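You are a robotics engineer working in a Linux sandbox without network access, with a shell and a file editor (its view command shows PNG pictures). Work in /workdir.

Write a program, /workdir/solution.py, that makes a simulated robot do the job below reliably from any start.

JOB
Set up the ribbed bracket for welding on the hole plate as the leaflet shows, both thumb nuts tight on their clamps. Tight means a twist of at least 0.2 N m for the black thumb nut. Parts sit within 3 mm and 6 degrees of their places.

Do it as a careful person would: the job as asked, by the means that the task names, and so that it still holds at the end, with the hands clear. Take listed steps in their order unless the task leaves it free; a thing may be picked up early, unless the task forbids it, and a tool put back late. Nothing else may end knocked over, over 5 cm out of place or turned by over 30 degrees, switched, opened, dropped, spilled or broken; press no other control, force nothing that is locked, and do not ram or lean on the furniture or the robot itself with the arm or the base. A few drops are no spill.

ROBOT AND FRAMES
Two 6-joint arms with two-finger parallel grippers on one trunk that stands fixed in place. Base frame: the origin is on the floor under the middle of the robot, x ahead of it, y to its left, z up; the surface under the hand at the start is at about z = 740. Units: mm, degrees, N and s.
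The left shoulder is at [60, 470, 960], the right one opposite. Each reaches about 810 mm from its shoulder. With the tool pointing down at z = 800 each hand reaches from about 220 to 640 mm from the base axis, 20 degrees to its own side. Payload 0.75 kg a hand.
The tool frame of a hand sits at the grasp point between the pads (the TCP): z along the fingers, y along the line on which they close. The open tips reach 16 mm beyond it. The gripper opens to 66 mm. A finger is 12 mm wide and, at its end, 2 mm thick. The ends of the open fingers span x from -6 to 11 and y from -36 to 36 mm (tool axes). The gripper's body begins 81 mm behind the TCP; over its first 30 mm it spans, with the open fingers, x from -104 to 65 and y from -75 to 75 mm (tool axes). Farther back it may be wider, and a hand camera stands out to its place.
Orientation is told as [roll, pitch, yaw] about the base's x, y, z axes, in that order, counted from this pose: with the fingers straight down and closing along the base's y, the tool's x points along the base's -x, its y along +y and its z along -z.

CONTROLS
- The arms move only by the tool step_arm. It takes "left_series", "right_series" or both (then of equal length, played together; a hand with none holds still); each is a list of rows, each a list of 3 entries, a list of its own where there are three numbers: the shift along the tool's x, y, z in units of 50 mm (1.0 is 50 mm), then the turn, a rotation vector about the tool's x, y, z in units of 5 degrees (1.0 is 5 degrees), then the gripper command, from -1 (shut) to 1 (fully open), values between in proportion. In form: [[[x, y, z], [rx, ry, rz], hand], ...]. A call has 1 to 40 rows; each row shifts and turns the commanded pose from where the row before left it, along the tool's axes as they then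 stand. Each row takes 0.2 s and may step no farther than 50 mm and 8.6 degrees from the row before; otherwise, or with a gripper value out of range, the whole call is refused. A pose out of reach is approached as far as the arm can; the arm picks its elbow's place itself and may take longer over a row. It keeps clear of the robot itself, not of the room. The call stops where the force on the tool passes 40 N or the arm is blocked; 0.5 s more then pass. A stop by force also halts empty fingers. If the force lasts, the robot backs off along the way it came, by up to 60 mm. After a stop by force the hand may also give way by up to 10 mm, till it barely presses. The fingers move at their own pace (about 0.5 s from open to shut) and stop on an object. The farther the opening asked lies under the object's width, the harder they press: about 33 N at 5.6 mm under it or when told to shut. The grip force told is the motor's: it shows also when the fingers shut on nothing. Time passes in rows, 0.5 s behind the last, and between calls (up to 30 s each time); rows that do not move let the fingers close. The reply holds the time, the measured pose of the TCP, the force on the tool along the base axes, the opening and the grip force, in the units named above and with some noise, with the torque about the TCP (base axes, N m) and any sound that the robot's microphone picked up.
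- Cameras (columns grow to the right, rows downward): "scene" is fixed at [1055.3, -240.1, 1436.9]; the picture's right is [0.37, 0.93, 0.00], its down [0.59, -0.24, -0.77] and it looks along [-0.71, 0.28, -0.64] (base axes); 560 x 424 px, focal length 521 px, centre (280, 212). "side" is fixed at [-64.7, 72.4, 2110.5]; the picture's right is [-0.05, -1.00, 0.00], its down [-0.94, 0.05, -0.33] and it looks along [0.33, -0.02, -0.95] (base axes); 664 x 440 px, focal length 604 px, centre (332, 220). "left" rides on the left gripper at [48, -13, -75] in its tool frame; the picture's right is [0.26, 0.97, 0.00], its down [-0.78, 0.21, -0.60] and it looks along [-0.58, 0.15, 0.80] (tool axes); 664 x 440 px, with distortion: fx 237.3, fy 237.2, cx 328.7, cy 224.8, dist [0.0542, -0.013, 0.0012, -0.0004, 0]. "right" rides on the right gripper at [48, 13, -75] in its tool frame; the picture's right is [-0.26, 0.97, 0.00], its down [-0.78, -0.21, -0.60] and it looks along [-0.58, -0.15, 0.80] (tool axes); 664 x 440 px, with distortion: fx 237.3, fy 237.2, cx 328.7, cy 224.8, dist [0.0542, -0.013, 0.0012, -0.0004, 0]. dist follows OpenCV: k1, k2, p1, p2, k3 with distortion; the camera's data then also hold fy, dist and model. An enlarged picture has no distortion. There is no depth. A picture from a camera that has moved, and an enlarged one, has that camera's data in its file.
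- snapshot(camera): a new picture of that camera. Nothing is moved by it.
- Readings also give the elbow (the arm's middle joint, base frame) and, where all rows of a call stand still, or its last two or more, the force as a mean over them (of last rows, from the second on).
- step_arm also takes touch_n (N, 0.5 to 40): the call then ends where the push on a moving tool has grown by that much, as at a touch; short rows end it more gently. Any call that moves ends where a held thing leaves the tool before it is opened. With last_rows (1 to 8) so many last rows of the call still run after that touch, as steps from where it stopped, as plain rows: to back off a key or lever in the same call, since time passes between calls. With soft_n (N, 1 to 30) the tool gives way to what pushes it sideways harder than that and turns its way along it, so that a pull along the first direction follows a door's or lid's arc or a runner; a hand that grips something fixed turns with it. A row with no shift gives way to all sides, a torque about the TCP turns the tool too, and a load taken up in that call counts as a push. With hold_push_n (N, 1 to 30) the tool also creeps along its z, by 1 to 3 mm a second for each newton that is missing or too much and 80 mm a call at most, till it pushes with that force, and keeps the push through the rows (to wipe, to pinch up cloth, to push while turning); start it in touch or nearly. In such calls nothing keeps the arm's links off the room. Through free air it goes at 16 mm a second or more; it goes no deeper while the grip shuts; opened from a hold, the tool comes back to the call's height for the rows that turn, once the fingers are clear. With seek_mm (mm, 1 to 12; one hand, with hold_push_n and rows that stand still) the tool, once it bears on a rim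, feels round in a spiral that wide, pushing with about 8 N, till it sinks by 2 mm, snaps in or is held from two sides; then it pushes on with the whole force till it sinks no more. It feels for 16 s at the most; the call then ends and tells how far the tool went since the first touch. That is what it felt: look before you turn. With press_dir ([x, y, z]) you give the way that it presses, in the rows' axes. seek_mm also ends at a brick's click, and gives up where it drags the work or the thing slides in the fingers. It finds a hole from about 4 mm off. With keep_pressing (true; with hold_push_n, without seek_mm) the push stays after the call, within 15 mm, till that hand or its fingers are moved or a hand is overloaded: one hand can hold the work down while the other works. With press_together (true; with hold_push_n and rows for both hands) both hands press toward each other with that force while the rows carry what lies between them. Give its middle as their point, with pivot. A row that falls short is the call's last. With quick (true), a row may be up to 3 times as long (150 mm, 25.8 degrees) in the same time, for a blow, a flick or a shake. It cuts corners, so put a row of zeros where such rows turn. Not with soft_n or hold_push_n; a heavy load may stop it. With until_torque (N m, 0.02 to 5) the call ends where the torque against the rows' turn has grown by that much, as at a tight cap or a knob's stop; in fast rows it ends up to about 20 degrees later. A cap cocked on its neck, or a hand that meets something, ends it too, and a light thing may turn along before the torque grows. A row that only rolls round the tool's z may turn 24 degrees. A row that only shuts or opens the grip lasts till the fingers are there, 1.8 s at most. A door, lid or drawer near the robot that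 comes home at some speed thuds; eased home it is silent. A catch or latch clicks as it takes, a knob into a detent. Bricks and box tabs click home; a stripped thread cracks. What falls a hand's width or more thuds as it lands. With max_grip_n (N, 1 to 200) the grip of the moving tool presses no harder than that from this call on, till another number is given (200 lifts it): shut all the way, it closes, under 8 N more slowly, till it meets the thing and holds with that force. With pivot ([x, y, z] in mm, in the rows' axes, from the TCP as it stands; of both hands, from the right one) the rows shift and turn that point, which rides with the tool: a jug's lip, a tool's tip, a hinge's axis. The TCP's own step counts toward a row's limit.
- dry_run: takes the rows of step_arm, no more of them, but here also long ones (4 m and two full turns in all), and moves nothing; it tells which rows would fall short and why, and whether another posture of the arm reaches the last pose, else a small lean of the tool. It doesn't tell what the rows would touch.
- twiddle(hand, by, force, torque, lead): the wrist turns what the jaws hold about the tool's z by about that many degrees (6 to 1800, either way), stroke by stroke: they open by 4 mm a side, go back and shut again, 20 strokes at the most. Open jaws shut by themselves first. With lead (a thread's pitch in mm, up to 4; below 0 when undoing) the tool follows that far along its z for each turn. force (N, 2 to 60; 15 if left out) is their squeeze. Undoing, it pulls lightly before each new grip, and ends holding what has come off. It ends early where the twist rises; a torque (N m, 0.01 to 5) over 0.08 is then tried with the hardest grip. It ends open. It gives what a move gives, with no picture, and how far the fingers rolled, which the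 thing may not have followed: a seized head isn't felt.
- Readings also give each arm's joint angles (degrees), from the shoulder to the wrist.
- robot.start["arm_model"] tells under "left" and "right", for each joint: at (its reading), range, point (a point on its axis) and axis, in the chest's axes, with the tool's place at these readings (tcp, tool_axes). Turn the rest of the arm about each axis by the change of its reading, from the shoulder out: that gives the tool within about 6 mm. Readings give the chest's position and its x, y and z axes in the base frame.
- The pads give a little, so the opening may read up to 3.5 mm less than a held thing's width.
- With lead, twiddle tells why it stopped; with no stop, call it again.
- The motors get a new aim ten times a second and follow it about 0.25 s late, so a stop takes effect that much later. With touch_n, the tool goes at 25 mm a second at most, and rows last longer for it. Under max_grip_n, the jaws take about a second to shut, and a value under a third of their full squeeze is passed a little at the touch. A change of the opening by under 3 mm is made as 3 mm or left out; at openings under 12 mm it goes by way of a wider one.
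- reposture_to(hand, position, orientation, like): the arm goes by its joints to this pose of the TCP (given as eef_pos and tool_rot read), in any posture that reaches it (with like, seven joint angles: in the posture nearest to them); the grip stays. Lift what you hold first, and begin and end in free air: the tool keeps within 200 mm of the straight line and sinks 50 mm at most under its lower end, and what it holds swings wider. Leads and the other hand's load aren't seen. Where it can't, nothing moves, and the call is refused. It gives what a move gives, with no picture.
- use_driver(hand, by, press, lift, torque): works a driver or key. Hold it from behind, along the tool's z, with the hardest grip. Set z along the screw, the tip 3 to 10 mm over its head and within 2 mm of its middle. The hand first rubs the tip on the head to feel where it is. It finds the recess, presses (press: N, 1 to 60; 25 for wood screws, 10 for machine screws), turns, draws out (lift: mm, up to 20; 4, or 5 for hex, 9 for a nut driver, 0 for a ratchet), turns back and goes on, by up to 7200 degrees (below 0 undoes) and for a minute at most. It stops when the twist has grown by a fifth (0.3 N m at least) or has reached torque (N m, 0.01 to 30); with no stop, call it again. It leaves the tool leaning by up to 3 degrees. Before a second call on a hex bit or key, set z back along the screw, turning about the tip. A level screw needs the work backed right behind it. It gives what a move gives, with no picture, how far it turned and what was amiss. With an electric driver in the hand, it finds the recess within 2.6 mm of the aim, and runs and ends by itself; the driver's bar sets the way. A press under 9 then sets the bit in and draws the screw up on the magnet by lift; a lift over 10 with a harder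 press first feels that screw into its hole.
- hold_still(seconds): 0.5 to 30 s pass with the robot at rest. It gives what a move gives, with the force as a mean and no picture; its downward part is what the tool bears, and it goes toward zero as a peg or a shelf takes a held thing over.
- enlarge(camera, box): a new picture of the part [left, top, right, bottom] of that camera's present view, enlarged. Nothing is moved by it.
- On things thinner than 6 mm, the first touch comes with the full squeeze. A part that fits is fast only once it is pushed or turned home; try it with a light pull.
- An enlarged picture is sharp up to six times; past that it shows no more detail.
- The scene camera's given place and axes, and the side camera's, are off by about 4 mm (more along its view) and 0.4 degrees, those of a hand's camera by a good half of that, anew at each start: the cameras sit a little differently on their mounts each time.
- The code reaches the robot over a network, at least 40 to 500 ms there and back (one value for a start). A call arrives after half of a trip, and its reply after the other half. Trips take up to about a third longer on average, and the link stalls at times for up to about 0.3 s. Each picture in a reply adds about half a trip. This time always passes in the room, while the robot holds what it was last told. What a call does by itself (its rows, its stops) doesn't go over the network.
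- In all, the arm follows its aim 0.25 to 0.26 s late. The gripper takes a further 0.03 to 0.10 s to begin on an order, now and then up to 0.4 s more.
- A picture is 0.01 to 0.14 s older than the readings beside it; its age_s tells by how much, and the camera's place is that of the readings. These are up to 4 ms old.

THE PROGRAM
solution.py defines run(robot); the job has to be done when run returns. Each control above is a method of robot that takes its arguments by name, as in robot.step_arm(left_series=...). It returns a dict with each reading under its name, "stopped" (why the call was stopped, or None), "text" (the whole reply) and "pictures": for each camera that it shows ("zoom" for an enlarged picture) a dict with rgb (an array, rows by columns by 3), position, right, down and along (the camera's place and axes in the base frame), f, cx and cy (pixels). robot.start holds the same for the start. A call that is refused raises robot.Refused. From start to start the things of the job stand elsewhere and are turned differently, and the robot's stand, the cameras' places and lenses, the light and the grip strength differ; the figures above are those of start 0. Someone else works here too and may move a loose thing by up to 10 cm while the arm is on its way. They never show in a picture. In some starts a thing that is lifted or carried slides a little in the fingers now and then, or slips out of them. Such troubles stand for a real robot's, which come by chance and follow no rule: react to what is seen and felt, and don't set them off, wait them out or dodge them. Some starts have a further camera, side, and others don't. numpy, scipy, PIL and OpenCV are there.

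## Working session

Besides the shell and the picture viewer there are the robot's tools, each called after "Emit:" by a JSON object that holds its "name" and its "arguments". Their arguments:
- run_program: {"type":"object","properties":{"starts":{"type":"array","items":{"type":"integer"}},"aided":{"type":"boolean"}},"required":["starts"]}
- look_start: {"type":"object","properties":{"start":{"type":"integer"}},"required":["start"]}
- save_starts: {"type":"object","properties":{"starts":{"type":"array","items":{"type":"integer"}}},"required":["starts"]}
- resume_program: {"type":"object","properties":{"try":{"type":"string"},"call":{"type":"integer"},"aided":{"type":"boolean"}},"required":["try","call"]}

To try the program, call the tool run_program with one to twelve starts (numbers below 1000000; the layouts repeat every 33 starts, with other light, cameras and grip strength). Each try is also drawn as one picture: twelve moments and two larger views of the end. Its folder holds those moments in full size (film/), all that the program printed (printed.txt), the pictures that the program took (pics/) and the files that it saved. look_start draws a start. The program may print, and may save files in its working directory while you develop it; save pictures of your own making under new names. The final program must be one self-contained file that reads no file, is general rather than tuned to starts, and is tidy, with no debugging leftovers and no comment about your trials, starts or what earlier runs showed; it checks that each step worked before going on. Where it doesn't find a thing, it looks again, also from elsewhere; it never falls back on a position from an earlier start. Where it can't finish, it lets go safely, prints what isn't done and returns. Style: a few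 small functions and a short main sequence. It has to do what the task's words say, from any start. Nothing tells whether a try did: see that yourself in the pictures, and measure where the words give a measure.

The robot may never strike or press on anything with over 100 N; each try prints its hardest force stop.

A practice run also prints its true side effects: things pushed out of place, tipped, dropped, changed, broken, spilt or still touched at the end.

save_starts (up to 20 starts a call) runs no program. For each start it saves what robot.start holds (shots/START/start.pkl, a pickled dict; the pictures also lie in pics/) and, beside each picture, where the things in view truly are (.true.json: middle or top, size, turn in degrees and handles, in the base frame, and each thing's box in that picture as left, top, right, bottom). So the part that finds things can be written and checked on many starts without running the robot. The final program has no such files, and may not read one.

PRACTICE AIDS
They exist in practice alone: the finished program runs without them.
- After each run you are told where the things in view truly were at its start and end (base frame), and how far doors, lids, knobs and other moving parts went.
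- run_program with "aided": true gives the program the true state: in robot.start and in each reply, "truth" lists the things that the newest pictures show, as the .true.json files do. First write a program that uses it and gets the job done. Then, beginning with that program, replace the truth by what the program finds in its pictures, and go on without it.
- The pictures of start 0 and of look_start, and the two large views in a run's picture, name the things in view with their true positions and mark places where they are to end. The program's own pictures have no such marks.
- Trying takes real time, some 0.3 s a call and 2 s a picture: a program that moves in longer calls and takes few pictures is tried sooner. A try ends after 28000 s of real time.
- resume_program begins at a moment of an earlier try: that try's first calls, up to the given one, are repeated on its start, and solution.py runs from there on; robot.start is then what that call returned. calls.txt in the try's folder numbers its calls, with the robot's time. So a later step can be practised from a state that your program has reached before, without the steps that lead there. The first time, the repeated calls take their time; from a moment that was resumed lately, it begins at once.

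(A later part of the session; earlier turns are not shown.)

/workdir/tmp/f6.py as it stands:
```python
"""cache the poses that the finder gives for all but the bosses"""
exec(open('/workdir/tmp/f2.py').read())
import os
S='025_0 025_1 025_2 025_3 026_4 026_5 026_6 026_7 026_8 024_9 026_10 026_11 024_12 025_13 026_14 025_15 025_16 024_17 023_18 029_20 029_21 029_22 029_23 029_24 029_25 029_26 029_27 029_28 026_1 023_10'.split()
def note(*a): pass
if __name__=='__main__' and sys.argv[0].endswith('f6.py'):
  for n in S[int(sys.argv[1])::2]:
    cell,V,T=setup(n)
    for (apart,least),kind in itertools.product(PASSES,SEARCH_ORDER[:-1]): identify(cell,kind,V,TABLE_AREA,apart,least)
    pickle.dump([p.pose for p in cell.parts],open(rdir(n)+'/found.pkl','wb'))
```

```bash
cd /workdir; cat src/g_plan.py
```

```text
# ---------------------------------------------------------------- planning grasps and routes

HOVER = 45.0
DETOUR = 6.0  # what it counts for to change hands, or to set a part down on the way
PROBES = np.array([turn(2, yaw) @ turn(1, pitch) @ DOWN @ shift(*[5 * np.sign(pitch), 0, 0] - TIP) for yaw in range(0, 360, 15)
                   for pitch in (-50, -40, -30, -20, 20, 30, 40, 50)])  # the shut fingertips' lowest edge at the origin


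def tool_costs(arm, tools, openings, relief):
    """What speaks against each pose of the tool: a lean, awkward joints and, given a relief, little room."""
    lean = angle(tools[..., :3, 2], -UP)
    costs = np.where(lean < 60, (lean / 35) ** 2, np.inf)
    good = np.isfinite(costs)
    costs[good] += (strain(arm.solve(tools[good])) + strain(arm.solve(shift(0, 0, HOVER) @ tools[good]))) / 2
    good = np.isfinite(costs)
    if relief and good.any():
        openings, tools = np.broadcast_to(openings, good.shape)[good], tools[good]
        room = np.concatenate([(relief.room(apply(tools[k:k + 100], gripper_skin(openings[k:k + 100]))) - SKIN_ROOM).min(1)
                               for k in range(0, len(tools), 100)])
        costs[good] += np.where(room > 0.3, 3 * ramp(-room, -4, 0) ** 2, np.inf) + into_leaflet(*arm.balls(arm.solve(tools))) / 15
    return costs


def grasp_costs(arm, kind, pose, grasps, relief, taking, side=0):
    """For each grasp of a part that is taken from or left in a pose: the least cost over its symmetries, and the tool's pose.

    With a side, the whole gripper has to keep to that half of the part.
    """
    local = kind.turns[:, None] @ [grasp.approach if taking else grasp.pose for grasp in grasps]
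    costs = tool_costs(arm, pose @ local, [grasp.opening for grasp in grasps], relief)
    if side:
        costs[(side * apply(local, HULL)[..., 0]).min(-1) < 2.5] = np.inf
    if kind is NUT and pose[2, 3] > 10:
        costs = np.max([np.roll(costs, -k, 0) for k in range(-4, 1)], 0)
    best = costs.argmin(0), np.arange(len(grasps))
    return costs[best], pose @ local[best]


def pick_cost(cell, kind, pose, relief):
    """What speaks against taking a part from a pose, for the better arm."""
    return min((grasp_costs(arm, kind, pose, kind.grasps, relief, True)[0] + kind.costs).min() for arm in cell.arms)


def finish_costs(cell, arm, part, place, grasps):
    """The costs and the poses of the tool for letting a part go in its place."""
    relief = cell.relief(part, also=[(part.kind.shape, place)])
    costs, tools = grasp_costs(arm, part.kind, shift(0, 0, part.kind.drop) @ place, grasps, relief, False)
    return costs, shift(0, 0, -part.kind.drop) @ tools


def built_before(kind):
    """The bodies that stand on the hole plate by the time a kind of part is due."""
    return [(earlier.shape, place) for earlier, places in itertools.takewhile(lambda step: step[0] is not kind, LEAFLET) for place in places]


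def hemmed_in(cell, part):
    """Whether what is built before a part is due would make it hard to take from where it lies."""
    now, later = (pick_cost(cell, part.kind, part.pose, cell.relief(also=also)) for also in ([], built_before(part.kind)))
    return later > 5 and later >= now + 2


def meeting_poses(arm, kind):
    """Poses low over the table in which a large part can pass from the arm to the other one."""
    middle = apply(arm.base, np.zeros(3))[1]
    return [shift(x, middle + y, 50) @ turn(2, yaw - 90 * arm.side) for x in (-170, -140, -110) for y in (-50, 0, 50)
            for yaw in range(-40, 41, 20) if kind.shape.radius > 35]


def resting_poses(cell, part, arm):
    """Poses on free spots of the table in front of the robot."""
    kind, relief, spots = part.kind, cell.relief(part), apply(arm.base, grid((270, -200), (560, 201), 12))
    spots[:, 2] = TABLE
    for rest in kind.rests:
        for yaw in [0] if spins_freely(kind, rest) else range(0, 360, 45):
            attitude = turn(2, yaw) @ rest
            corners = apply(attitude, thinned(kind.shape.solid, 60))
            covered = spots[:, None] + np.vstack([corners, corners + 12 * unit(corners)])
            free = spots[((relief.height(covered, -1) <= TABLE) & (covered[..., 0] > TABLE_AREA[0, 0] + 25)).all(1)]
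            for ideal in apply(arm.base, [(360, 0, 740), (400, 120, 740), (400, -120, 740)]) if len(free) else ():
                yield shift(*free[norm(free - ideal, axis=1).argmin()]) @ attitude


class Leg:
    """A planned move of a part by one arm with one grasp, as far as the pose `end` of the tool."""

    def __init__(self, cost, arm=None, grasp=None, end=None, then=None):
        self.cost, self.arm, self.grasp, self.end, self.then = cost, arm, grasp, end, then


def detour(cell, part, arm, grasps, so_far, finishes, aloft, pose, relief):
    """The best way on by a stopover, aloft or on the table, for an arm that holds a part in one of the grasps."""
    kind = part.kind
    costs, tools = grasp_costs(arm, kind, shift(0, 0, 3) @ pose, grasps, relief, False, -aloft)
    best, onward = np.argmin(so_far + costs), np.inf
    for taker in [arm.other] if aloft else cell.arms:
        useful = np.flatnonzero(np.isfinite(finishes[taker]))
        if len(useful) and np.isfinite(so_far + costs).any():
            takes, _ = grasp_costs(taker, kind, pose, [kind.grasps[k] for k in useful], relief, True, aloft)
            onward = min(onward, (takes + finishes[taker][useful]).min())
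    rolls = 0 if aloft or np.allclose(pose[2, :3], kind.rests[0][2, :3]) and kind not in (WEB, RIB) else DETOUR
    return Leg(DETOUR + rolls + so_far[best] + costs[best] + onward, arm, grasps[best], tools[best], "hand over" if aloft else "set down")


def best_detour(cell, part, place, options, to_beat):
    """The best move to a stopover on the way to the place; with no place, to where the part is easy to take again."""
    kind, best = part.kind, to_beat
    finishes = {arm: kind.costs + (0 if place is None else finish_costs(cell, arm, part, place, kind.grasps)[0]) for arm in cell.arms}
    trials = [(*option, finishes, False, pose) for option in options for pose in resting_poses(cell, part, option[0])]
    trials += [(*option, finishes, True, pose) for option in options for pose in meeting_poses(option[0], kind) if place is not None]
    bounds = np.array([detour(cell, part, *trial, None).cost for trial in trials])
    for k in np.argsort(bounds)[:25]:
        if bounds[k] + 1 < best.cost:
            leg = detour(cell, part, *trials[k], cell.relief(part, also=[(kind.shape, trials[k][-1]), *built_before(kind)]))
            best = min(best, leg, key=lambda leg: leg.cost)
    return best


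def best_leg(cell, part, place, options):
    """The best next move, out of options (arm, grasps, their costs so far): to the part's place or to a stopover."""
    best = Leg(np.inf)
    for arm, grasps, so_far in options if place is not None else ():
        costs, tools = finish_costs(cell, arm, part, place, grasps)
        k = np.argmin(so_far + costs)
        best = min(best, Leg(so_far[k] + costs[k], arm, grasps[k], tools[k], "fit"), key=lambda leg: leg.cost)
    if best.cost > DETOUR + 4 and not engaged(part, place):
        best = best_detour(cell, part, place, options, best)
    return best if best.arm or place is None else best_leg(cell, part, None, options)


def plan_carry(cell, arm, place):
    """The next leg for the part that an arm holds."""
    return best_leg(cell, arm.part, place, [(arm, [arm.grasp.slipped(inv(arm.hold))], np.zeros(1))])


def plan_pick(cell, part, place, arms, side=0):
    """The first leg for a part that one of the arms has yet to take, and the pose of the tool that takes it."""
    kind, relief, options, tools = part.kind, cell.relief(part, also=[part.body]), [], {}
    for arm in arms:
        costs, poses = grasp_costs(arm, kind, part.pose, kind.grasps, relief, True, side)
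        costs += kind.costs + part.failures * RANDOM.random(len(costs))
        useful = np.flatnonzero(np.isfinite(costs))
        tools.update({(arm, kind.grasps[k]): poses[k] for k in useful})
        if len(useful):
            options.append((arm, [kind.grasps[k] for k in useful], costs[useful]))
    leg = best_leg(cell, part, place, options) if options else Leg(np.inf)
    return leg, tools.get((leg.arm, leg.grasp))


def towed(kind, pose, hole, pull):
    """Where a part ends up when it is pulled along by a hole: its other end trails."""
    lever = 1.7 * (hole - apply(pose, kind.shape.middle)) * [1, 1, 0]
    skew = np.arctan2(np.cross(lever, pull)[2], lever @ pull)
    swing = np.degrees(skew - 2 * np.arctan(np.tan(skew / 2) * np.exp(-norm(pull) / norm(lever)))) if norm(lever) > 30 else 0
    return motion(np.r_[pull, 0, 0, swing], hole) @ pose


def slide_cost(kind, poses, relief):
    """What speaks against sliding a part through the poses: things in its way or near it, or coming off what bears it."""
    points = apply(np.array(poses), thinned(kind.shape.solid, 400))
    points[..., 2] += np.quantile(relief.height(points[0]) - points[0, :, 2], 0.99)
    blocked, brushed, borne = ((relief.height(points, level) > points[..., 2] + higher).mean(1) for level, higher in ((0, 3), (2, 3), (0, -3)))
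    leaflet = into_leaflet(points)
    if blocked.max() > blocked[0] + 0.01:
        return np.inf
    return 60 * (brushed.max() - brushed[0]) + 5 * (1 - borne.min() / borne[0]) + (leaflet.max() - leaflet[0]) / 10


def tows_from(cell, kind, pose, relief):
    """Ways to pull a part on from a pose: the cost, where it ends up, and (arm, pose of the tool, hole, pull)."""
    corners = apply(pose, kind.shape.corners)
    for hole, way, length in itertools.product(apply(pose, kind.holes), circle(2)[::2], (15, 30, 50, 85)):
        pulls = np.outer(np.linspace(0, length, 6), [*way, 0])
        poses, may_tip = [towed(kind, pose, hole, pull) for pull in pulls], np.ptp(corners[:, :2] @ way) < 1.8 * kind.height
        pushes = ramp((apply(pose, kind.shape.middle) - hole) @ pulls[-1], 0, 2000)
        cost = slide_cost(kind, poses, relief) + length / 50 + 5 * may_tip + pushes
        if np.isfinite(cost):
            tools = np.array([shift(*hole + pull) @ PROBES for pull in pulls[[0, -1]]])
            costs = np.array([tool_costs(arm, tools, 0, relief).max(0) for arm in cell.arms])
            arm, probe = np.unravel_index(costs.argmin(), costs.shape)
            if np.isfinite(costs.min()):
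                yield cost + costs.min() / 2, poses[-1], (cell.arms[arm], tools[0, probe], hole, pulls[-1])


def plan_tow(cell, part):
    """If a part is very hard to take, the first of up to three pulls that get it to a better spot."""
    kind, relief, chains, plan = part.kind, cell.relief(part), [(0, part.pose, None)], None
    to_beat = pick_cost(cell, kind, part.pose, cell.relief()) + min(part.failures, 3) - DETOUR
    for pulls in range(3):
        if to_beat < 5 + 3 * pulls or part.pose[2, 2] < 0.9:
            break
        chains = [(so_far + cost + (2 + part.failures) * RANDOM.random(), end, first or tow)
                  for so_far, pose, first in chains for cost, end, tow in tows_from(cell, kind, pose, relief)]
        for so_far, end, first in chains:
            if so_far < to_beat and (total := so_far + pick_cost(cell, kind, end, relief)) < to_beat:
                to_beat, plan = total, first
        chains = [chains[k] for k in RANDOM.permutation(len(chains))[:20]]
    return plan
```

```bash
cd /workdir; cat -n src/h_job.py
```

```text
     1	
     2	
     3	# ---------------------------------------------------------------- picking up
     4	
     5	def surroundings(kind, poses, margin):
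     6	    """Points around a part in each of the poses, for a picture to take in."""
     7	    corners = np.vstack([apply(pose, kind.shape.corners) for pose in poses])
     8	    return np.vstack([corners + (x, y, 0) for x, y in outline(2 * margin, 2 * margin)])
     9	
    10	
    11	def check_way_up(view, part, score, others):
    12	    """Make sure on which side a nut or a boss has its collar; a collar out of sight counts by the score of the whole."""
    13	    kind, collar, scores = part.kind, Shape(part.kind.shape.slabs[1]), []
    14	    for pose in (part.pose, turned_over(kind, part.pose)):
    15	        found = fit(view, [(collar, pose)], part.middle, doubt(0.3, 0.3), [(kind.shape, pose), *others])
    16	        scores.append(found.score if found.count > 40 and pose[2, 2] < 0.7 else 0.55 * score)
    17	    note("collar", kind.name, *scores)  #D
    18	    if scores[1] > scores[0]:
    19	        part.pose = pose
    20	        raise Mishap(f"the {kind.name} lies the other way up")
    21	
    22	
    23	def look_closely(cell, arm, part):
    24	    """How a lying part has to be moved to where the hand's camera sees it; a part that is not there is lost."""
    25	    kind, others = part.kind, cell.bodies(part)
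    26	    view = cell.look(arm, surroundings(kind, [part.pose], 22))
    27	    for sideways in (3, 9):
    28	        found = fit(view, [part.body], part.middle, resting_doubt(kind, part.pose, sideways) + doubt((0, 0, 2), 0), others)
    29	        note("close", kind.name, found, view, [part.body], others)  #D
    30	        if found.score > 0.48 and found.count > 40:
    31	            part.pose = found.motion @ part.pose
    32	            if kind in WAISTS:
    33	                check_way_up(view, part, found.score, others)
    34	            return found.motion
    35	    if part is not arm.other.part:
    36	        cell.rule_out(part)
    37	    raise Mishap(f"the {kind.name} is not where it was seen")
    38	
    39	
    40	def come_over(cell, arm, part, tool):
    41	    """Bring the open hand over a pose at a part and look; tells where that pose is, as the camera sees the part."""
    42	    arm.opening = OPEN
    43	    cell.travel(arm, shift(0, 0, HOVER) @ tool, polite=part is arm.other.part)
    44	    for _ in range(3):
    45	        before, tool = tool, look_closely(cell, arm, part) @ tool
    46	        if norm(gap(before, tool)) < 7:
    47	            break
    48	        arm.move(shift(0, 0, HOVER) @ tool)
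    49	    if not np.isfinite(tool_costs(arm, tool[None], 0, None)[0]):
    50	        raise Mishap(f"the {part.kind.name} has to be taken in another way")
    51	    return tool
    52	
    53	
    54	def take_hold(cell, arm, part, grasp, tool):
    55	    """Go down on a part and close the fingers on it."""
    56	    tool, arm.opening = come_over(cell, arm, part, tool), grasp.opening
    57	    clearance = apply(part.pose, part.kind.shape.corners)[:, 2].max() - apply(tool, TIP)[2] + 7
    58	    arm.settle(shift(0, 0, clearance) @ tool, TIP[None], 1.5, 4)
    59	    if arm.settle(tool, TIP[None], 1.5, 1.5, free=False) > 2.5:
    60	        raise Mishap(f"the fingers do not get down to the {part.kind.name}")
    61	    if apply(tool, HULL)[:, 2].min() < TABLE + 2.5:
    62	        arm.move(shift(0, 0, -4) @ tool, 4, free=False)
    63	    arm.grip(0)
    64	    note("gripped", arm.name, arm.width, grasp.width, gap(tool, arm.pose))  #D
    65	    if not max(grasp.width / 2, grasp.width - 5) < arm.width < grasp.width + 2:
    66	        arm.grip(grasp.opening)
    67	        raise Mishap(f"the fingers missed the {part.kind.name}")
    68	    arm.grasp = grasp
    69	    miss = inv(arm.pose) @ tool
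    70	    arm.take_part(part, shift(0, -miss[1, 3], 0) @ miss @ inv(grasp.pose) @ grasp.approach @ inv(tool) @ part.pose)
    71	
    72	
    73	def hold_doubts(arm):
    74	    """Doubts on how a part sits in the hand: as it was taken, slid down or swung between the pads, or anyhow."""
    75	    closing = arm.pose[:3, 1]
    76	    level = unit(np.cross(closing, UP))
    77	    axes = frame(np.c_[level, closing, np.cross(level, closing)])
    78	    return doubt((1, 0.6, 1), (0.5, 1.5, 0.6), axes), doubt((1.5, 0.6, 5), (0.6, 6, 0.8), axes), doubt((7, 1, 7), (3, 15, 3), axes)
    79	
    80	
    81	def watch(cell, arm, place=None):
    82	    """Measure how the part sits in the hand; near its place, the camera is first set right on the fixture."""
    83	    kind, fixture, pose = arm.part.kind, cell.fixture(arm.part), arm.pose @ arm.hold
    84	    view = cell.look(arm, surroundings(kind, [pose], 14) if place is None else surroundings(kind, [pose, place], 50 - kind.shape.radius / 3))
    85	    if place is not None:
    86	        arm.register(view, fixture, [(kind.shape, pose)])
    87	    body, fits = (kind.shape, arm.pose @ arm.first_hold), []
    88	    for spread in hold_doubts(arm):
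    89	        if len(fits) < 2 or max(found.score for found in fits) < 0.6:
    90	            fits.append(fit(view, [body], arm.pose[:3, 3], spread, fixture))
    91	            note("held", kind.name, fits[-1], view, [body], fixture)  #D
    92	    found = max(fits, key=lambda found: found.score - 0.04 * fits.index(found))
    93	    if found.score < 0.4:
    94	        raise Mishap(f"the {kind.name} is not to be made out in the hand")
    95	    arm.part.pose = found.motion @ body[1]
    96	    arm.hold = inv(arm.pose) @ arm.part.pose
    97	    if found is not fits[0]:
    98	        arm.first_hold = arm.hold
    99	
   100	
   101	def let_go(arm):
   102	    """Leave the held part where it is."""
   103	    arm.forget_part()
   104	    arm.relax()
   105	    arm.grip(arm.grasp.opening)
   106	
   107	
   108	def withdraw(arm):
   109	    arm.move(shift(0, 0, HOVER) @ arm.pose, 15, free=False)
   110	
   111	
   112	def lift(cell, arm):
   113	    """Take the weight of the part in the hand, from the table or from the other hand."""
   114	    if arm.part is arm.other.part:
   115	        arm.load = arm.part.kind.mass
   116	        arm.relax()
   117	        let_go(arm.other)
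   118	        withdraw(arm.other)
   119	        cell.park(arm.other)
   120	    else:
   121	        start, arm.load = arm.pose, arm.part.kind.mass
   122	        arm.move(shift(0, 0, 35) @ start, 10, free=False)
   123	    watch(cell, arm)
   124	
   125	
   126	def tow(cell, part, arm, tool, hole, pull):
   127	    """Pull a part along, with the shut fingertips pressed into a hole of it; then it has to be looked for again."""
   128	    note("tow", part.kind.name, arm.name, hole, pull, round(angle(tool[:3, 2], -UP)))  #D
   129	    hole = apply(inv(part.pose), hole)
   130	    tool = come_over(cell, arm, part, tool)
   131	    arm.grip(0)
   132	    arm.settle(shift(0, 0, 7) @ tool, TIP[None], 1, 2.5)
   133	    arm.lead(paced(arm.line(arm.pose, shift(0, 0, -3) @ tool), 4), press=3)
   134	    start = aim = arm.pose
   135	    note("probe", gap(tool, arm.pose))  #D
   136	    with suppress(Halt):
   137	        for most in (norm(pull), 25, 15):
   138	            missing = (pull - gap(start, arm.pose)[:3]) * [1, 1, 0]
   139	            before, aim = aim, shift(*missing * min(1, most / norm(missing))) @ aim
   140	            arm.lead(paced(arm.line(before, aim), 5), press=3 + 22 * part.kind.mass)
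   141	            note("towed", gap(start, arm.pose))  #D
   142	        arm.relax()
   143	    part.pose = towed(part.kind, part.pose, apply(part.pose, hole), gap(start, arm.pose)[:3] * [1, 1, 0])
   144	    withdraw(arm)
   145	    cell.rise(arm)
   146	    part.lose()
   147	
   148	
   149	# ---------------------------------------------------------------- putting down and fitting
   150	
   151	def tool_over(arm, place, height):
   152	    """The pose of the tool that has the held part at a height over its place."""
   153	    return shift(0, 0, height) @ nearest_twin(arm.part.kind, place, arm.pose @ arm.hold) @ inv(arm.hold)
   154	
   155	
   156	def height_over(arm, place):
   157	    return apply(arm.pose @ arm.hold, arm.part.kind.shape.middle)[2] - apply(place, arm.part.kind.shape.middle)[2]
   158	
   159	
   160	def line_up(cell, arm, place, height):
   161	    """Hold the part at a height right over its place, as the camera sees it."""
   162	    kind = arm.part.kind
   163	    for _ in range(2):
   164	        watch(cell, arm, place)
   165	        arm.settle(tool_over(arm, place, height), apply(arm.hold, kind.shape.corners), kind.play, 2.5, free=height > kind.entry + 2)
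   166	
   167	
   168	def release_height(cell, arm, place):
   169	    """How far over its place the part has to be let go for the fingertips to stay clear."""
   170	    skins = gripper_skin(np.array([arm.grasp.width, arm.grasp.opening]))[:, SKIN[:, 2] > 0]
   171	    tips = apply(tool_over(arm, place, 0), skins.reshape(-1, 3))
   172	    return float(np.clip((cell.relief(arm.part).height(tips, 1) + 0.5 - tips[:, 2]).max(), 0, arm.part.kind.drop))
   173	
   174	
   175	def sink(arm, place, end, most):
   176	    """Lower the part step by step to a height over its place, or till it trails the hand's aim by the most allowed."""
   177	    aim = height = height_over(arm, place)
   178	    while height > end + 1.2 and height - aim < most - 1:
   179	        aim = max(aim - 10, end - 3) if height - aim < 2.5 else max(aim - 5, height - most)
   180	        arm.move(tool_over(arm, place, aim), 6, free=False)
   181	        height = height_over(arm, place)
   182	        note("sink", arm.part.kind.name, end, aim, height, gap(tool_over(arm, place, height), arm.pose))  #D
   183	    return height <= end + 1.2
   184	
   185	
   186	def insert(cell, arm, place):
   187	    """Lower the part into its place; where it catches, ease it up, line it up anew and try a little aside."""
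   188	    kind = arm.part.kind
   189	    for tries in range(6):
   190	        height = min(height_over(arm, place) + 4.5, kind.entry + 5)
   191	        if tries:
   192	            arm.move(tool_over(arm, place, height), 6, free=False)
   193	        line_up(cell, arm, place, height)
   194	        end, aside = release_height(cell, arm, place), 0.3 * tries * kind.play * circle(2)[RANDOM.integers(40)]
   195	        if sink(arm, shift(*aside, 0) @ place, end, 9 + 2 * tries) and kind.entry > 10:
   196	            return
   197	        watch(cell, arm, place)
   198	        sideways, upward = misfit(kind, arm.part.pose, shift(0, 0, end / 2) @ place)
   199	        note("inserted", kind.name, sideways, upward, end)  #D
   200	        if upward < 2.2 + end / 2 + tries * kind.entry / 100 and sideways < 3:
   201	            return
   202	    raise Mishap(f"the {kind.name} does not go in")
   203	
   204	
   205	def look_at_place(cell, arm, part, place):
   206	    """Measure how a part that has been let go sits at its place; if it is not there, it is lost."""
   207	    kind, others = part.kind, cell.fixture(part)
   208	    view = cell.look(arm, surroundings(kind, [place], 50 - kind.shape.radius / 3))
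   209	    twin = nearest_twin(kind, place, part.pose)
   210	    arm.register(view, others, [(kind.shape, twin)])
   211	    yaw = 0.01 if spins_freely(kind, place) else 1
   212	    snug, loose = doubt((0.6, 0.6, 1.5), (0.4, 0.4, yaw)), doubt((1, 1, 2), (1.5, 1.5, 2 * yaw))
   213	    options = [(twin, snug), (twin, loose)] + [(part.pose, loose)] * (not sits(part, place))
   214	    fits = [(fit(view, [(kind.shape, pose)], apply(pose, kind.shape.middle), spread, others), pose) for pose, spread in options]
   215	    found, pose = max(fits, key=lambda pair: pair[0].score + 0.12 * (pair[0].spread is snug and kind is not NUT))
   216	    note("confirm", kind.name, found, view, [(kind.shape, pose)], others)  #D
   217	    part.pose = found.motion @ pose
   218	    note("confirmed", kind.name, np.array(misfit(kind, part.pose, place)), truth(kind))  #D
   219	    if found.score < 0.4:
   220	        part.lose()
   221	        raise Mishap(f"the {kind.name} is not to be seen in its place")
   222	
   223	
   224	def seat(cell, arm, place):
   225	    """Get the held part from over its place into it, let go and check; a part that is well in is not pulled out again."""
   226	    part = arm.part
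   227	    try:
   228	        insert(cell, arm, place)
   229	    except Mishap as mishap:
   230	        note("CAUGHT", mishap)  #D
   231	        if not arm.part or height_over(arm, place) > max(part.kind.entry - 6, 1.2):
   232	            raise
   233	    let_go(arm)
   234	    withdraw(arm)
   235	    arm.grip(OPEN)
   236	    look_at_place(cell, arm, part, place)
   237	    if not sits(part, place):
   238	        raise Mishap(f"the {part.kind.name} does not sit in its place")
   239	
   240	
   241	def set_down(cell, arm, tool):
   242	    if norm(gap(arm.pose, tool)[[0, 1, 3, 4, 5]]) > 1:
   243	        cell.travel(arm, shift(0, 0, 25) @ tool)
   244	    arm.move(shift(0, 0, -8) @ tool, 5, free=False)
   245	    let_go(arm)
   246	    withdraw(arm)
   247	
   248	
   249	# ---------------------------------------------------------------- the thumb nuts
   250	
   251	SEATED_TWIST = 0.17  # N m; a nut that resists like this twice running has been pulled up till the pads slip on it
   252	
   253	
   254	def stroke_of(cell, arm, place):
   255	    """The longest clockwise turn about the stud through the tool's pose: poses 5 degrees apart, and the present one's index."""
   256	    tools, middle = place @ turn(2, np.arange(300, -301, -5)) @ inv(place) @ tool_over(arm, place, 0), 60
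   257	    costs, elbow = tool_costs(arm, tools, arm.grasp.opening, cell.relief(arm.part)), arm.solve(tools)[:, 2]
   258	    barred = np.flatnonzero(np.r_[True, (costs > min(costs[middle], 8) + 3) | (elbow < min(elbow[middle] - 4, 42)), True]) - 1
   259	    first, last = barred[barred < middle].max() + 1, barred[barred > middle].min()
   260	    if last - first < 6:
   261	        raise Mishap("the hand has no room to turn the thumb nut")
   262	    return tools[first:last], middle - first
   263	
   264	
   265	def wind(arm, tools, pieces, twists):
   266	    """Turn the held nut through the poses, piece by piece, and add the twists felt; it ends early when the nut is seated."""
   267	    with suppress(Halt):
   268	        for piece in np.array_split(tools, min(pieces, len(tools))):
   269	            path = paced(np.vstack([arm.q, arm.solve(piece)]), 30)
   270	            arm.lead(path, press=1.5)
   271	            twists.append((path[-1, 5] - arm.q[5]) / GIVE[5] / -arm.pose[2, 2])
   272	            note("wind", twists[-1], arm.twist, arm.width, gap(piece[-1], arm.pose))  #D
   273	            if min(twists[-2:]) > SEATED_TWIST:
   274	                break
   275	
   276	
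   277	def swing_back(arm, part, tools):
   278	    """Take the open fingers back round the nut through the poses, and grip it anew."""
   279	    path = paced(np.vstack([arm.q, arm.solve(tools)]), 30)
   280	    stirred = arm.stirred(path)
   281	    try:
   282	        arm.lead(path)
   283	        arm.learn(path[-1], stirred)
   284	    except Halt:
   285	        arm.follow(paced(path[norm(path - arm.q, axis=1).argmin() - len(path) - 1:], 10))
   286	    arm.settle(tools[-1], TIP[None], 3, 2.5)
   287	    arm.grip(0)
   288	    arm.take_part(part, inv(arm.pose) @ part.pose)
   289	
   290	
   291	def screw(cell, arm, place, degrees):
   292	    """Turn the held nut down its stud stroke by stroke, by so many degrees or till it is tight; then let go."""
   293	    part, (stroke, at), twists = arm.part, stroke_of(cell, arm, place), [0]
   294	    height, arm.load = min(height_over(arm, place), NUT.entry), 0.0
   295	    arm.move(shift(0, 0, height - 5) @ stroke[at], 4, free=False)
   296	    note("nut", height_over(arm, place), len(stroke), at, gap(shift(0, 0, height) @ stroke[at], arm.pose))  #D
   297	    while True:
   298	        near = height < 2.2 or twists[-1] > SEATED_TWIST
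   299	        wind(arm, shift(0, 0, height - 1) @ stroke[at:], max(2, len(stroke) // 8) if near else 1, twists)
   300	        degrees, at, reached = degrees - 5 * (len(stroke) - at), 0, norm(stroke[:, :3, 1] - arm.pose[:3, 1], axis=1).argmin()
   301	        let_go(arm)
   302	        look_at_place(cell, arm, part, shift(0, 0, height) @ place)
   303	        height = part.pose[2, 3] - place[2, 3]
   304	        note("stroke", height, degrees, np.array(twists[-3:]))  #D
   305	        if height < -3:
   306	            part.pose = turned_over(NUT, part.pose)
   307	        if not engaged(part, place):
   308	            raise Mishap("the thumb nut is not properly on its stud")
   309	        part.tight = min(twists[-2:]) > SEATED_TWIST and height < 2
   310	        if part.tight or degrees <= 0:
   311	            break
   312	        if min(twists[-5:]) > SEATED_TWIST:
   313	            raise Mishap("the thumb nut sticks on its stud")
   314	        swing_back(arm, part, shift(0, 0, height) @ stroke[reached::-1])
   315	    withdraw(arm)
   316	    arm.in_step = False
   317	
   318	
   319	# ---------------------------------------------------------------- the job
   320	
   321	SEARCH_ORDER = (WEB, RIB, FOOT, TOP, COPPER, CLAMP, PIN, NUT, BOSS)
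   322	MOST_FAILURES = 9
   323	
   324	
   325	def survey(cell):
   326	    """Look over the whole table for the parts that are lost."""
   327	    views = []
   328	    for arm in cell.arms:
   329	        views += survey_views(cell, arm)
   330	    for (apart, least), kind in itertools.product(PASSES, SEARCH_ORDER):
   331	        identify(cell, kind, views, TABLE_AREA, apart, least)
   332	    note("found", [(p.kind.name, None if p.pose is None else p.middle.round().tolist()) for p in cell.parts if p.place is None])  #D
   333	
   334	
   335	def search(cell, part, place):
   336	    """Look for a lost part around where it was last, and then everywhere."""
   337	    if part.last_pose is not None:
   338	        spot = apply(part.last_pose, part.kind.shape.middle) * [1, 1, 0]
   339	        arm = min(cell.arms, key=lambda arm: norm(apply(arm.base @ arm.shoulder, np.zeros(3)) - spot))
   340	        arm.opening, area = OPEN, np.c_[outline(240, 240, 0, *spot[:2]), np.zeros(4)]
   341	        ways = (0, 0, -1), (0.5, 0, -1), (0, -0.5 * arm.side, -1)
   342	        views = list(filter(None, (cell.go_and_look(arm, area, (300, 380, 460), looking_along(way)) for way in ways)))
   343	        for apart, least in PASSES[1:]:
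   344	            identify(cell, part.kind, views, area[[2, 0], :2], apart, least, [pose for pose in (place, part.last_pose) if pose is not None])
   345	    if part.pose is None:
   346	        survey(cell)
   347	    if part.pose is None:
   348	        cell.phantoms.pop(part.kind, None)
   349	        raise Mishap(f"a {part.kind.name} is not to be found")
   350	
   351	
   352	def pick_up(cell, part, place, arms, side=0):
   353	    """Take a part with one of the arms; one that is on its mate already is worked home from there."""
   354	    leg, tool = plan_pick(cell, part, place, arms, side)
   355	    note("plan", part.kind.name, leg.cost, leg.arm and (leg.arm.name, leg.then, leg.grasp.point, leg.grasp.width, round(angle(tool[:3, 2], -UP)), round(angle(leg.end[:3, 2], -UP))))  #D
   356	    if not leg.arm:
   357	        if len(arms) > 1 and not engaged(part, place):
   358	            cell.rule_out(part)
   359	        raise Mishap(f"no hand can take the {part.kind.name}")
   360	    take_hold(cell, leg.arm, part, leg.grasp, tool)
   361	    if part.kind is NUT and engaged(part, place):
   362	        screw(cell, leg.arm, place, 3000)
   363	    elif engaged(part, place) and part.failures % 4:
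   364	        leg.arm.load = part.kind.mass
   365	        seat(cell, leg.arm, place)
   366	    else:
   367	        lift(cell, leg.arm)
   368	
   369	
   370	def carry_on(cell, arm, place):
   371	    """Take the held part one leg further on its way to its place."""
   372	    part, leg = arm.part, plan_carry(cell, arm, place)
   373	    note("leg", part.kind.name, leg.cost, leg.then)  #D
   374	    if not leg.arm:
   375	        raise Mishap(f"the {part.kind.name} cannot be brought to its place")
   376	    if leg.then == "set down":
   377	        set_down(cell, arm, leg.end)
   378	    elif leg.then == "hand over":
   379	        cell.travel(arm, leg.end)
   380	        watch(cell, arm)
   381	        pick_up(cell, part, place, [arm.other], side=-np.sign(inv(arm.hold)[0, 3]))
   382	    else:
   383	        cell.travel(arm, shift(0, 0, part.kind.entry + 14) @ leg.end)
   384	        if part.kind is NUT:
   385	            line_up(cell, arm, place, NUT.entry + 5)
   386	            screw(cell, arm, place, 200)
   387	        else:
   388	            seat(cell, arm, place)
   389	
   390	
   391	def straight_down(cell, arm):
   392	    """The pose of the tool that leaves the held part as low as it gets where it is."""
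   393	    corners = apply(arm.pose @ arm.hold, arm.part.kind.shape.corners)
   394	    points = np.vstack([corners, apply(arm.pose, gripper_skin(arm.grasp.opening))])
   395	    return shift(0, 0, (cell.relief(arm.part).height(points, 2) - points[:, 2]).max() + 3) @ arm.pose
   396	
   397	
   398	def recover(cell, give_up_hold):
   399	    """After a mishap, get both hands clear of things; a part that is given up goes on a free spot, or else straight down."""
   400	    for arm in sorted(cell.arms, key=lambda arm: arm.load):
   401	        with suppress(Mishap):
   402	            if arm.part and not arm.load:
   403	                let_go(arm)
   404	            cell.rise(arm)
   405	            if arm.part and give_up_hold and (leg := plan_carry(cell, arm, None)).arm:
   406	                set_down(cell, arm, leg.end)
   407	        with suppress(Mishap):
   408	            if arm.part and give_up_hold:
   409	                set_down(cell, arm, straight_down(cell, arm))
   410	
   411	
   412	def has_arrived(cell, part, place):
   413	    if place is None:
   414	        return not hemmed_in(cell, part)
   415	    return part.tight if part.kind is NUT else sits(part, place)
   416	
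   417	
   418	def bring(cell, part, place):
   419	    """Get a part into its place, or with no place out into the open, whatever happens on the way."""
   420	    trouble = "it takes too many steps"
   421	    for _ in range(30):
   422	        holder = next((arm for arm in cell.arms if arm.part is part), None)
   423	        part.ground()
   424	        try:
   425	            if holder:
   426	                carry_on(cell, holder, place)
   427	            elif part.pose is None:
   428	                search(cell, part, place)
   429	            elif has_arrived(cell, part, place):
   430	                return
   431	            elif not engaged(part, place) and (plan := plan_tow(cell, part)):
   432	                tow(cell, part, *plan)
   433	            else:
   434	                pick_up(cell, part, place, cell.arms)
   435	        except Mishap as mishap:
   436	            note("MISHAP", mishap, truth(part.kind))  #D
   437	            part.failures, trouble = part.failures + 1, mishap
   438	            if part.failures > MOST_FAILURES:
   439	                break
   440	            recover(cell, give_up_hold=part.failures % 2 == 0)
   441	    raise Mishap(f"a {part.kind.name} could not be fitted: {trouble}")
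   442	
   443	
   444	def install(cell, kind, place):
   445	    """Fit a part of the kind in the place, taking the parts from right to left as the places are."""
   446	    spare = [part for part in cell.parts if part.kind is kind and part.place is None]
   447	    part = min(spare, key=lambda part: np.inf if part.pose is None else part.middle[1])
   448	    bring(cell, part, place)
   449	    part.place, part.pose = place, part.pose if kind is CLAMP else nearest_twin(kind, place, part.pose)
   450	
   451	
   452	def prepare(cell):
   453	    """Learn the arms, find all parts, and fetch the small ones that the bracket would hem in."""
   454	    wake_up(cell)
   455	    for arm in cell.arms:
   456	        calibrate(cell, arm)
   457	    survey(cell)
   458	    for part in cell.lying():
   459	        if part.kind in (CLAMP, NUT, BOSS):
   460	            bring(cell, part, None)
   461	
   462	
   463	def run(robot):
   464	    cell = Cell(robot)
   465	    try:
   466	        prepare(cell)
   467	        for kind, places in LEAFLET:
   468	            for place in places:
   469	                install(cell, kind, place)
   470	    except Mishap as mishap:
   471	        print(f"Stopped, as {mishap}. Not fitted:", ", ".join(part.kind.name for part in cell.parts if part.place is None))
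   472	        note("GAVE UP", mishap)  #D
   473	        recover(cell, give_up_hold=True)
   474	    for arm in cell.arms:
   475	        with suppress(Mishap):
   476	            cell.park(arm)
```

```bash
cd /workdir; cat src/z_debug.py; cat tmp/ed.py; cat build.py
```

```text
# ================================================================ development only
import os, pickle, time, traceback
cv2.setNumThreads(1)
LOG, TRACE, DEV = [], [], dict(n=0, robot=None, draw=True)


def say(*a):
    r = DEV["robot"]
    text = " ".join(np.array2string(np.asarray(x), precision=2, suppress_small=True, max_line_width=200).replace("\n", "") if isinstance(x, np.ndarray)
                    else f"{x:.2f}" if isinstance(x, float) else str(x) for x in a)
    with open("log.txt", "a") as f:
        f.write(f"[{r.calls if r else 0} t{r.t if r else 0:.0f} cpu{time.process_time():.0f}] {text}\n")


def overlay(view, bodies, others=()):
    im = view.rgb[:, :, ::-1].copy()
    im[view.clear == 0] = im[view.clear == 0] * 0.75 + np.array([40, 0, 0])
    state = RANDOM.bit_generator.state
    pts, px, n = visible_edges(view, bodies, others, 900)
    RANDOM.bit_generator.state = state
    if len(px):
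        o, s = view.nearest_edges(px, n, 2.0)
        for p, oo, ss in zip(px, o, s):
            cv2.circle(im, tuple((p * 16).astype(int)), 9, (0, 255, 0) if ss > .3 and abs(oo) < .8 else (255, 0, 255), -1, cv2.LINE_AA, 4)
    return im


def note(what, *a):
    if len(a) > 2 and isinstance(a[1], Fit):
        name, found, view, bodies, *others = a
        DEV["n"] += 1
        say(what, name, f"#{DEV['n']} score {found.score:.2f} n{found.count}", found.spread @ found.step)
        if DEV["draw"]:
            im = overlay(view, [(s, found.motion @ p) for s, p in bodies], others[0] if others else ())
            cv2.putText(im, f"{DEV['n']} {what} {name} {found.score:.2f}", (5, 18), 0, .6, (0, 255, 255), 2)
            os.makedirs("ov", exist_ok=True)
            cv2.imwrite(f"ov/{DEV['n']:03d}.jpg", im, [cv2.IMWRITE_JPEG_QUALITY, 88])
    else:
        say(what, *a)


def trace(arm, before, path, free):
    TRACE.append(dict(arm=arm.name, before=before, path=path, free=free, q=arm.q, load=arm.load, trim=arm.trim.copy(),
                      force=arm.force, t=DEV["robot"].t))


def truth(kind):
    r = DEV["robot"]
    key = kind.name.split()[0 if "plate" in kind.name else -1]
    return " ".join(f"<{np.subtract(t['centre'], r.origin).round().astype(int).tolist()} y{t.get('yaw')} t{t.get('tilt')}>" for t in r.truth or [] if key in t["name"])


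import ctypes, fcntl
LIBC, real_identify = ctypes.CDLL("libc.so.6"), identify


def identify(*a):
    while not DEV.get("lock") and DEV["robot"]:
        for k in range(3):
            f = open(f"/tmp/slot{k}", "w")
            try:
                fcntl.flock(f, fcntl.LOCK_EX | fcntl.LOCK_NB)
                DEV["lock"] = f
                break
            except OSError:
                f.close()
        else:
            LIBC.malloc_trim(0)
            import select
            select.select([], [], [], 1.0)
    return real_identify(*a)


MOST_FAILURES = 7
real_prepare, real_install, RealCell = prepare, install, Cell


def Cell(robot):
    return restore(robot) if resuming(robot) else RealCell(robot)


def install(cell, kind, place):
    if not any(part.kind is kind and part.place is not None and np.allclose(part.place, place) for part in cell.parts):
        checkpoint(cell, kind.name)
        try:
            real_install(cell, kind, place)
        except Mishap as mishap:
            if kind not in (NUT, RIB, BOSS, CLAMP) or not DEV.get("go on", True):
                raise
            say("SKIPPED", mishap)
            print("SKIPPED", mishap)
            recover(cell, True)
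            for part in cell.parts:
                part.failures = 0
                if part.kind is kind and part.place is None and part.pose is not None and engaged(part, place):
                    part.place = place
        if resuming(cell.robot):
            raise Mishap("the resumed step is over")


real_screw = screw


def screw(cell, arm, place, degrees):
    real_screw(cell, arm, place, degrees)
    if resuming(cell.robot):
        raise EOFError("resumed step over")


def prepare(cell):
    if not resuming(cell.robot):
        real_prepare(cell)


class Recorder:
    """Passes calls on and keeps the replies, so that a try can be replayed without the robot."""

    def __init__(self, robot, calls=0):
        self.inner, self.start, self.Refused, self.calls, self.t, self.truth = robot, robot.start, robot.Refused, calls, 0, None
        self.file, self.origin = open("replies.pkl", "wb"), np.zeros(3)
        self.keep("start", {}, robot.start)

    def keep(self, name, args, reply):
        slim = dict(reply)
        slim["pictures"] = {k: dict(p, rgb=cv2.imencode(".png", p["rgb"], [cv2.IMWRITE_PNG_COMPRESSION, 1])[1]) for k, p in reply.get("pictures", {}).items()}
        pickle.dump((name, args, slim), self.file)
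        self.file.flush()
        self.t = reply.get("t", self.t)
        self.truth = reply.get("truth") or self.truth
        for t in self.truth or []:
            if "web" in t["name"] and not self.origin.any():
                self.origin = np.r_[np.add(t["centre"][:2], (20, -290)), 765]

    def __getattr__(self, name):
        def call(**args):
            if DEV.get("lock"):
                DEV.pop("lock").close()
            LIBC.malloc_trim(0)
            reply = getattr(self.inner, name)(**args)
            self.calls += 1
            self.keep(name, args, reply)
            if reply.get("stopped"):
                say("STOPPED", name, reply["stopped"])
            for line in reply.get("text", "").splitlines():
                if "sound" in line or "heard" in line or "out of reach" in line:
                    say("SOUND", line)
            return reply
        return call


def develop(body):
    def run(robot):
        DEV["robot"] = robot = Recorder(robot)
        try:
            body(robot)
        except Exception:
            say(traceback.format_exc())
            print(traceback.format_exc()[-600:])
        pickle.dump(TRACE, open("trace.pkl", "wb"))
        say("end")
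    return run


ARM_STATE = "base command hold first_hold errors covariance trim opening load checked_at in_step mount told_mount".split()


def checkpoint(cell, label):
    r = DEV["robot"]
    kinds = {k.name: k for k, _ in LEAFLET}
    state = dict(t=r.t, pos=cell.arms[0].reading[:3, 3] + cell.arms[1].reading[:3, 3], lenses=cell.robot.start["pictures"],
                 arms=[dict({k: getattr(a, k) for k in ARM_STATE}, part=a.part and cell.parts.index(a.part),
                            grasp=a.grasp and dict(a.grasp.__dict__)) for a in cell.arms],
                 parts=[(p.pose, p.place, p.failures, p.tight) for p in cell.parts], label=label, last=[p.last_pose for p in cell.parts], origin=r.origin)
    state["lenses"] = {k: dict(p, rgb=np.zeros(p["rgb"].shape[:2] + (0,))) for k, p in state["lenses"].items()}
    pickle.dump(state, open(f"state_{r.t:.1f}.pkl", "wb"))
    say("CHECKPOINT", label, "call", r.calls)
    pickle.dump(TRACE, open("trace.pkl", "wb"))


def resuming(robot):
    return robot.start["t"] > 1


def restore(robot):
    import glob
    where = np.add(robot.start["left_eef_pos"], robot.start["right_eef_pos"])
    files = [f for f in glob.glob("/workdir/runs/*/state_*.pkl") if abs(float(f.split("state_")[1][:-4]) - robot.start["t"]) < 3]
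    states = [pickle.load(open(f, "rb")) for f in sorted(files, key=lambda f: -os.path.getmtime(f))]
    state = min(states, key=lambda s: round(norm(s["pos"] - where), 1))
    say("RESUMED", state["label"], state["t"], robot.start["t"], norm(state["pos"] - where))
    robot.start = dict(robot.start, pictures=state["lenses"])
    cell = RealCell(robot)
    for p, (p.pose, p.place, p.failures, p.tight) in zip(cell.parts, state["parts"]):
        pass
    for arm, s in zip(cell.arms, state["arms"]):
        arm.__dict__.update(s)
        arm.part = None if s["part"] is None else cell.parts[s["part"]]
        if s["grasp"]:
            arm.grasp = copy.copy(PIN.grasps[0])
            arm.grasp.__dict__.update(s["grasp"])
    for p, last in zip(cell.parts, state.get("last", [])):
        p.last_pose = last
    DEV["state"], robot.origin = state, state["origin"]
    return cell
"""Small helper for editing the sources."""
class Ed:
    def __init__(s,name):
        import glob
        s.p=glob.glob(f'/workdir/src/{name}*')[0]; s.s=open(s.p).read()
    def rep(s,a,b):
        assert s.s.count(a)==1,(s.s.count(a),a)
        s.s=s.s.replace(a,b); s.save(); return s
    def cut(s,a,b,new):
        assert s.s.count(a)==1,(s.s.count(a),a)
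        i=s.s.index(a); j=s.s.index(b,i+1) if b else len(s.s)
        s.s=s.s[:i]+new+s.s[j:]; s.save(); return s
    def save(s): open(s.p,'w').write(s.s)
"""build.py [final | EXPERIMENT.py]"""
import glob, sys, re
arg = sys.argv[1] if len(sys.argv) > 1 else None
files = sorted(glob.glob('/workdir/src/*.py'))
if arg == 'final':
    text = ''.join(open(f).read() for f in files if 'z_debug' not in f)
    text = ''.join(l for l in text.splitlines(True) if not l.rstrip().endswith('#D'))
else:
    text = ''.join(open(f).read() for f in files) + (open(arg).read() if arg else '') + '\n\nrun = develop(run)\n'
open('/workdir/solution.py', 'w').write(text)
print(len(text.splitlines()), 'lines')
```

```bash
cd /workdir; cat tmp/hs.py; cat rp.py; cat tmp/g1.py; cat tmp/g2.py; cat tmp/f7.py; ls runs | tail -30; ls tmp/src_v7
```

```text
"""hs.py RUN_START...: replays a try up to its first survey and saves the views and the arms' state."""
import sys,os,pickle,re,cv2,numpy as np
sys.path.insert(0,'/workdir')
from rp import replies,rdir
def go(n):
    src=open(rdir(n)+'/solution.py').read()
    G={'__name__':'sol'}; exec(src,G)
    R=replies(n)
    dec=lambda r: dict(r,pictures={k:dict(p,rgb=cv2.imdecode(p['rgb'],1)) for k,p in r['pictures'].items()})
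    class Robot:
        Refused=KeyError; i=0; start=dec(R[0][2]); truth=None
        def __getattr__(s,name):
            def call(**k):
                s.i+=1
                assert R[s.i][0]==name,(s.i,name,R[s.i][0])
                return dec(R[s.i][2])
            return call
    robot=Robot(); cells=[]
    for k in('trace','checkpoint','say','note'): G[k]=lambda *a:None
    def Cell(r): cells.append(G['RealCell'](r)); return cells[0]
    def identify(cell,kind,views,*a):
        pickle.dump(dict(views=[dict(pic=dict(rgb=v.rgb,f=v.f,cx=v.centre[0]+.5,cy=v.centre[1]+.5),pose=v.pose,clear=v.clear) for v in views],
            bases=[a.base for a in cell.arms],errors=[a.errors for a in cell.arms],mounts=[a.mount for a in cell.arms]),open(rdir(n)+'/survey.pkl','wb'))
        print(n,robot.i,len(views)); raise EOFError
    G.update(Cell=Cell,install=G['real_install'],prepare=G['real_prepare'],identify=identify)
    try: G['run'].__closure__[0].cell_contents(robot)
    except EOFError: pass
for n in sys.argv[1:]: go(n)
"""Helpers to read a try's records."""
import pickle,glob,cv2,numpy as np,sys
np.set_printoptions(precision=2,suppress=True,linewidth=220)
def rdir(n): return '/workdir/runs/'+n.replace('_','_start')
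def replies(n,pics=False):
    out=[]
    with open(rdir(n)+'/replies.pkl','rb') as f:
        while True:
            try: name,args,r=pickle.load(f)
            except Exception: break
            if pics:
                for p in r['pictures'].values(): p['rgb']=cv2.imdecode(p['rgb'],1)
            out.append((name,args,r))
    return out
def load_src(g,extra=()):
    for f in sorted(glob.glob('/workdir/src/*.py'))+list(extra): exec(compile(open(f).read(),f,'exec'),g)
exec(open('/workdir/tmp/f2.py').read())
n=sys.argv[1]; cell,V,T=setup(n)
kind=[k for k,_ in LEAFLET if k.name.startswith(sys.argv[2])][0]
k,c,yaw,t=[x for x in T if x[0] is kind][0]
pose=shift(*c)@turn(2,yaw)@shift(*-(kind.shape.corners.min(0)+kind.shape.corners.max(0))/2)
print(c,yaw,t, judge(V,kind,pose,cell.bodies()))
ims=[]
for i,v in enumerate(V):
    s=v.sees(apply(pose,thinned(kind.shape.solid,80))).mean()
    if s>0.3:
        f=fit(v,[(kind.shape,pose)],c,doubt(2,.3)); print(i,round(s,2),round(f.score,2),f.count,round(stands_out(v,kind,f.motion@pose),2))
        im=v.rgb.copy(); 
        for p in visible_edges(v,[(kind.shape,pose)],most=150)[1]: cv2.circle(im,tuple(int(x) for x in p),1,(255,0,0),-1)
        cv2.putText(im,str(i),(10,30),0,1,(255,0,0),2)
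        ims.append(im)
while len(ims)%2: ims.append(ims[0]*0)
cv2.imwrite('/workdir/tmp/a.png',np.vstack([np.hstack(ims[i:i+2]) for i in range(0,min(len(ims),6),2)])[...,::-1])
exec(open('/workdir/tmp/f2.py').read())
n=sys.argv[1]; cell,V,T=setup(n)
kind=[k for k,_ in LEAFLET if k.name.startswith(sys.argv[2])][0]
k,c,yaw,t=[x for x in T if x[0] is kind][0]
print(c,yaw)
def note(*a): pass
for kk in (WEB,RIB): identify(cell,kk,V,TABLE_AREA,True)
relief=cell.relief()
known = [*FURNITURE_BLOCKS * (kind.tint in ("steel", "black")), LEAFLET_BLOCK, *(apply(pose, shape.corners) for shape, pose in cell.bodies())]
R=sorted((g for v in V for g in guesses(v,kind,relief,TABLE_AREA,known)),key=lambda g:-g[0])
for s,p,v in R[:40]:
    f=fit(v,[(kind.shape,p)],apply(p,kind.shape.middle),resting_doubt(kind,p,3.5))
    print(V.index(v),round(s,2),apply(p,kind.shape.middle).round(),rotvec(p[:3,:3]).round(), round(f.score,2), apply(f.motion@p,kind.shape.middle).round(),round(v.sees(apply(p,thinned(kind.shape.solid,80))).mean(),2))
"""boss options: true and false, apart and not"""
exec(open('/workdir/tmp/f6.py').read())
for n in [a for a in sys.argv[1:] if '_' in a] or S[int(sys.argv[1])::2]:
    cell,V,T=setup(n); tr=[(c,t) for k,c,_,t in T if k is BOSS]; line=''
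    for apart in (True,False):
        for p,pose in zip(cell.parts,pickle.load(open(rdir(n)+'/found.pkl','rb'))): p.pose=pose
        opts=[]
        def note(w,name,*a): opts.append(a)
        identify(cell,BOSS,V,TABLE_AREA,apart,0.2)
        for c,t in tr:
            near=[o for o in opts if norm(o[1]-c)<12]
            b=max(near,key=lambda o:o[0]) if near else None
            line+=' ---- ' if b is None else f" {b[0]:.2f}{'L' if t else ' '}{'!' if (b[2][2]<.9)!=(t==90) else ' '}"
        f=max([o for o in opts if min(norm(o[1]-c) for c,t in tr)>15],key=lambda o:o[0],default=None)
        line+=' | '+('none' if f is None else f'{f[0]:.2f} {f[1].round().astype(int).tolist()} {f[2][2]:.0f}').ljust(26)+' ||'
    print(n.ljust(7),line,flush=True)
025_start0
025_start1
025_start11
025_start13
025_start14
025_start15
025_start16
025_start2
025_start3
026_start1
026_start10
026_start11
026_start14
026_start4
026_start5
026_start6
026_start7
026_start8
027_start14
028_start14
029_start20
029_start21
029_start22
029_start23
029_start24
029_start25
029_start26
029_start27
029_start28
made
a_geometry.py
b_things.py
c_vision.py
d_arm.py
e_cell.py
f_find.py
g_plan.py
h_job.py
z_debug.py
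```

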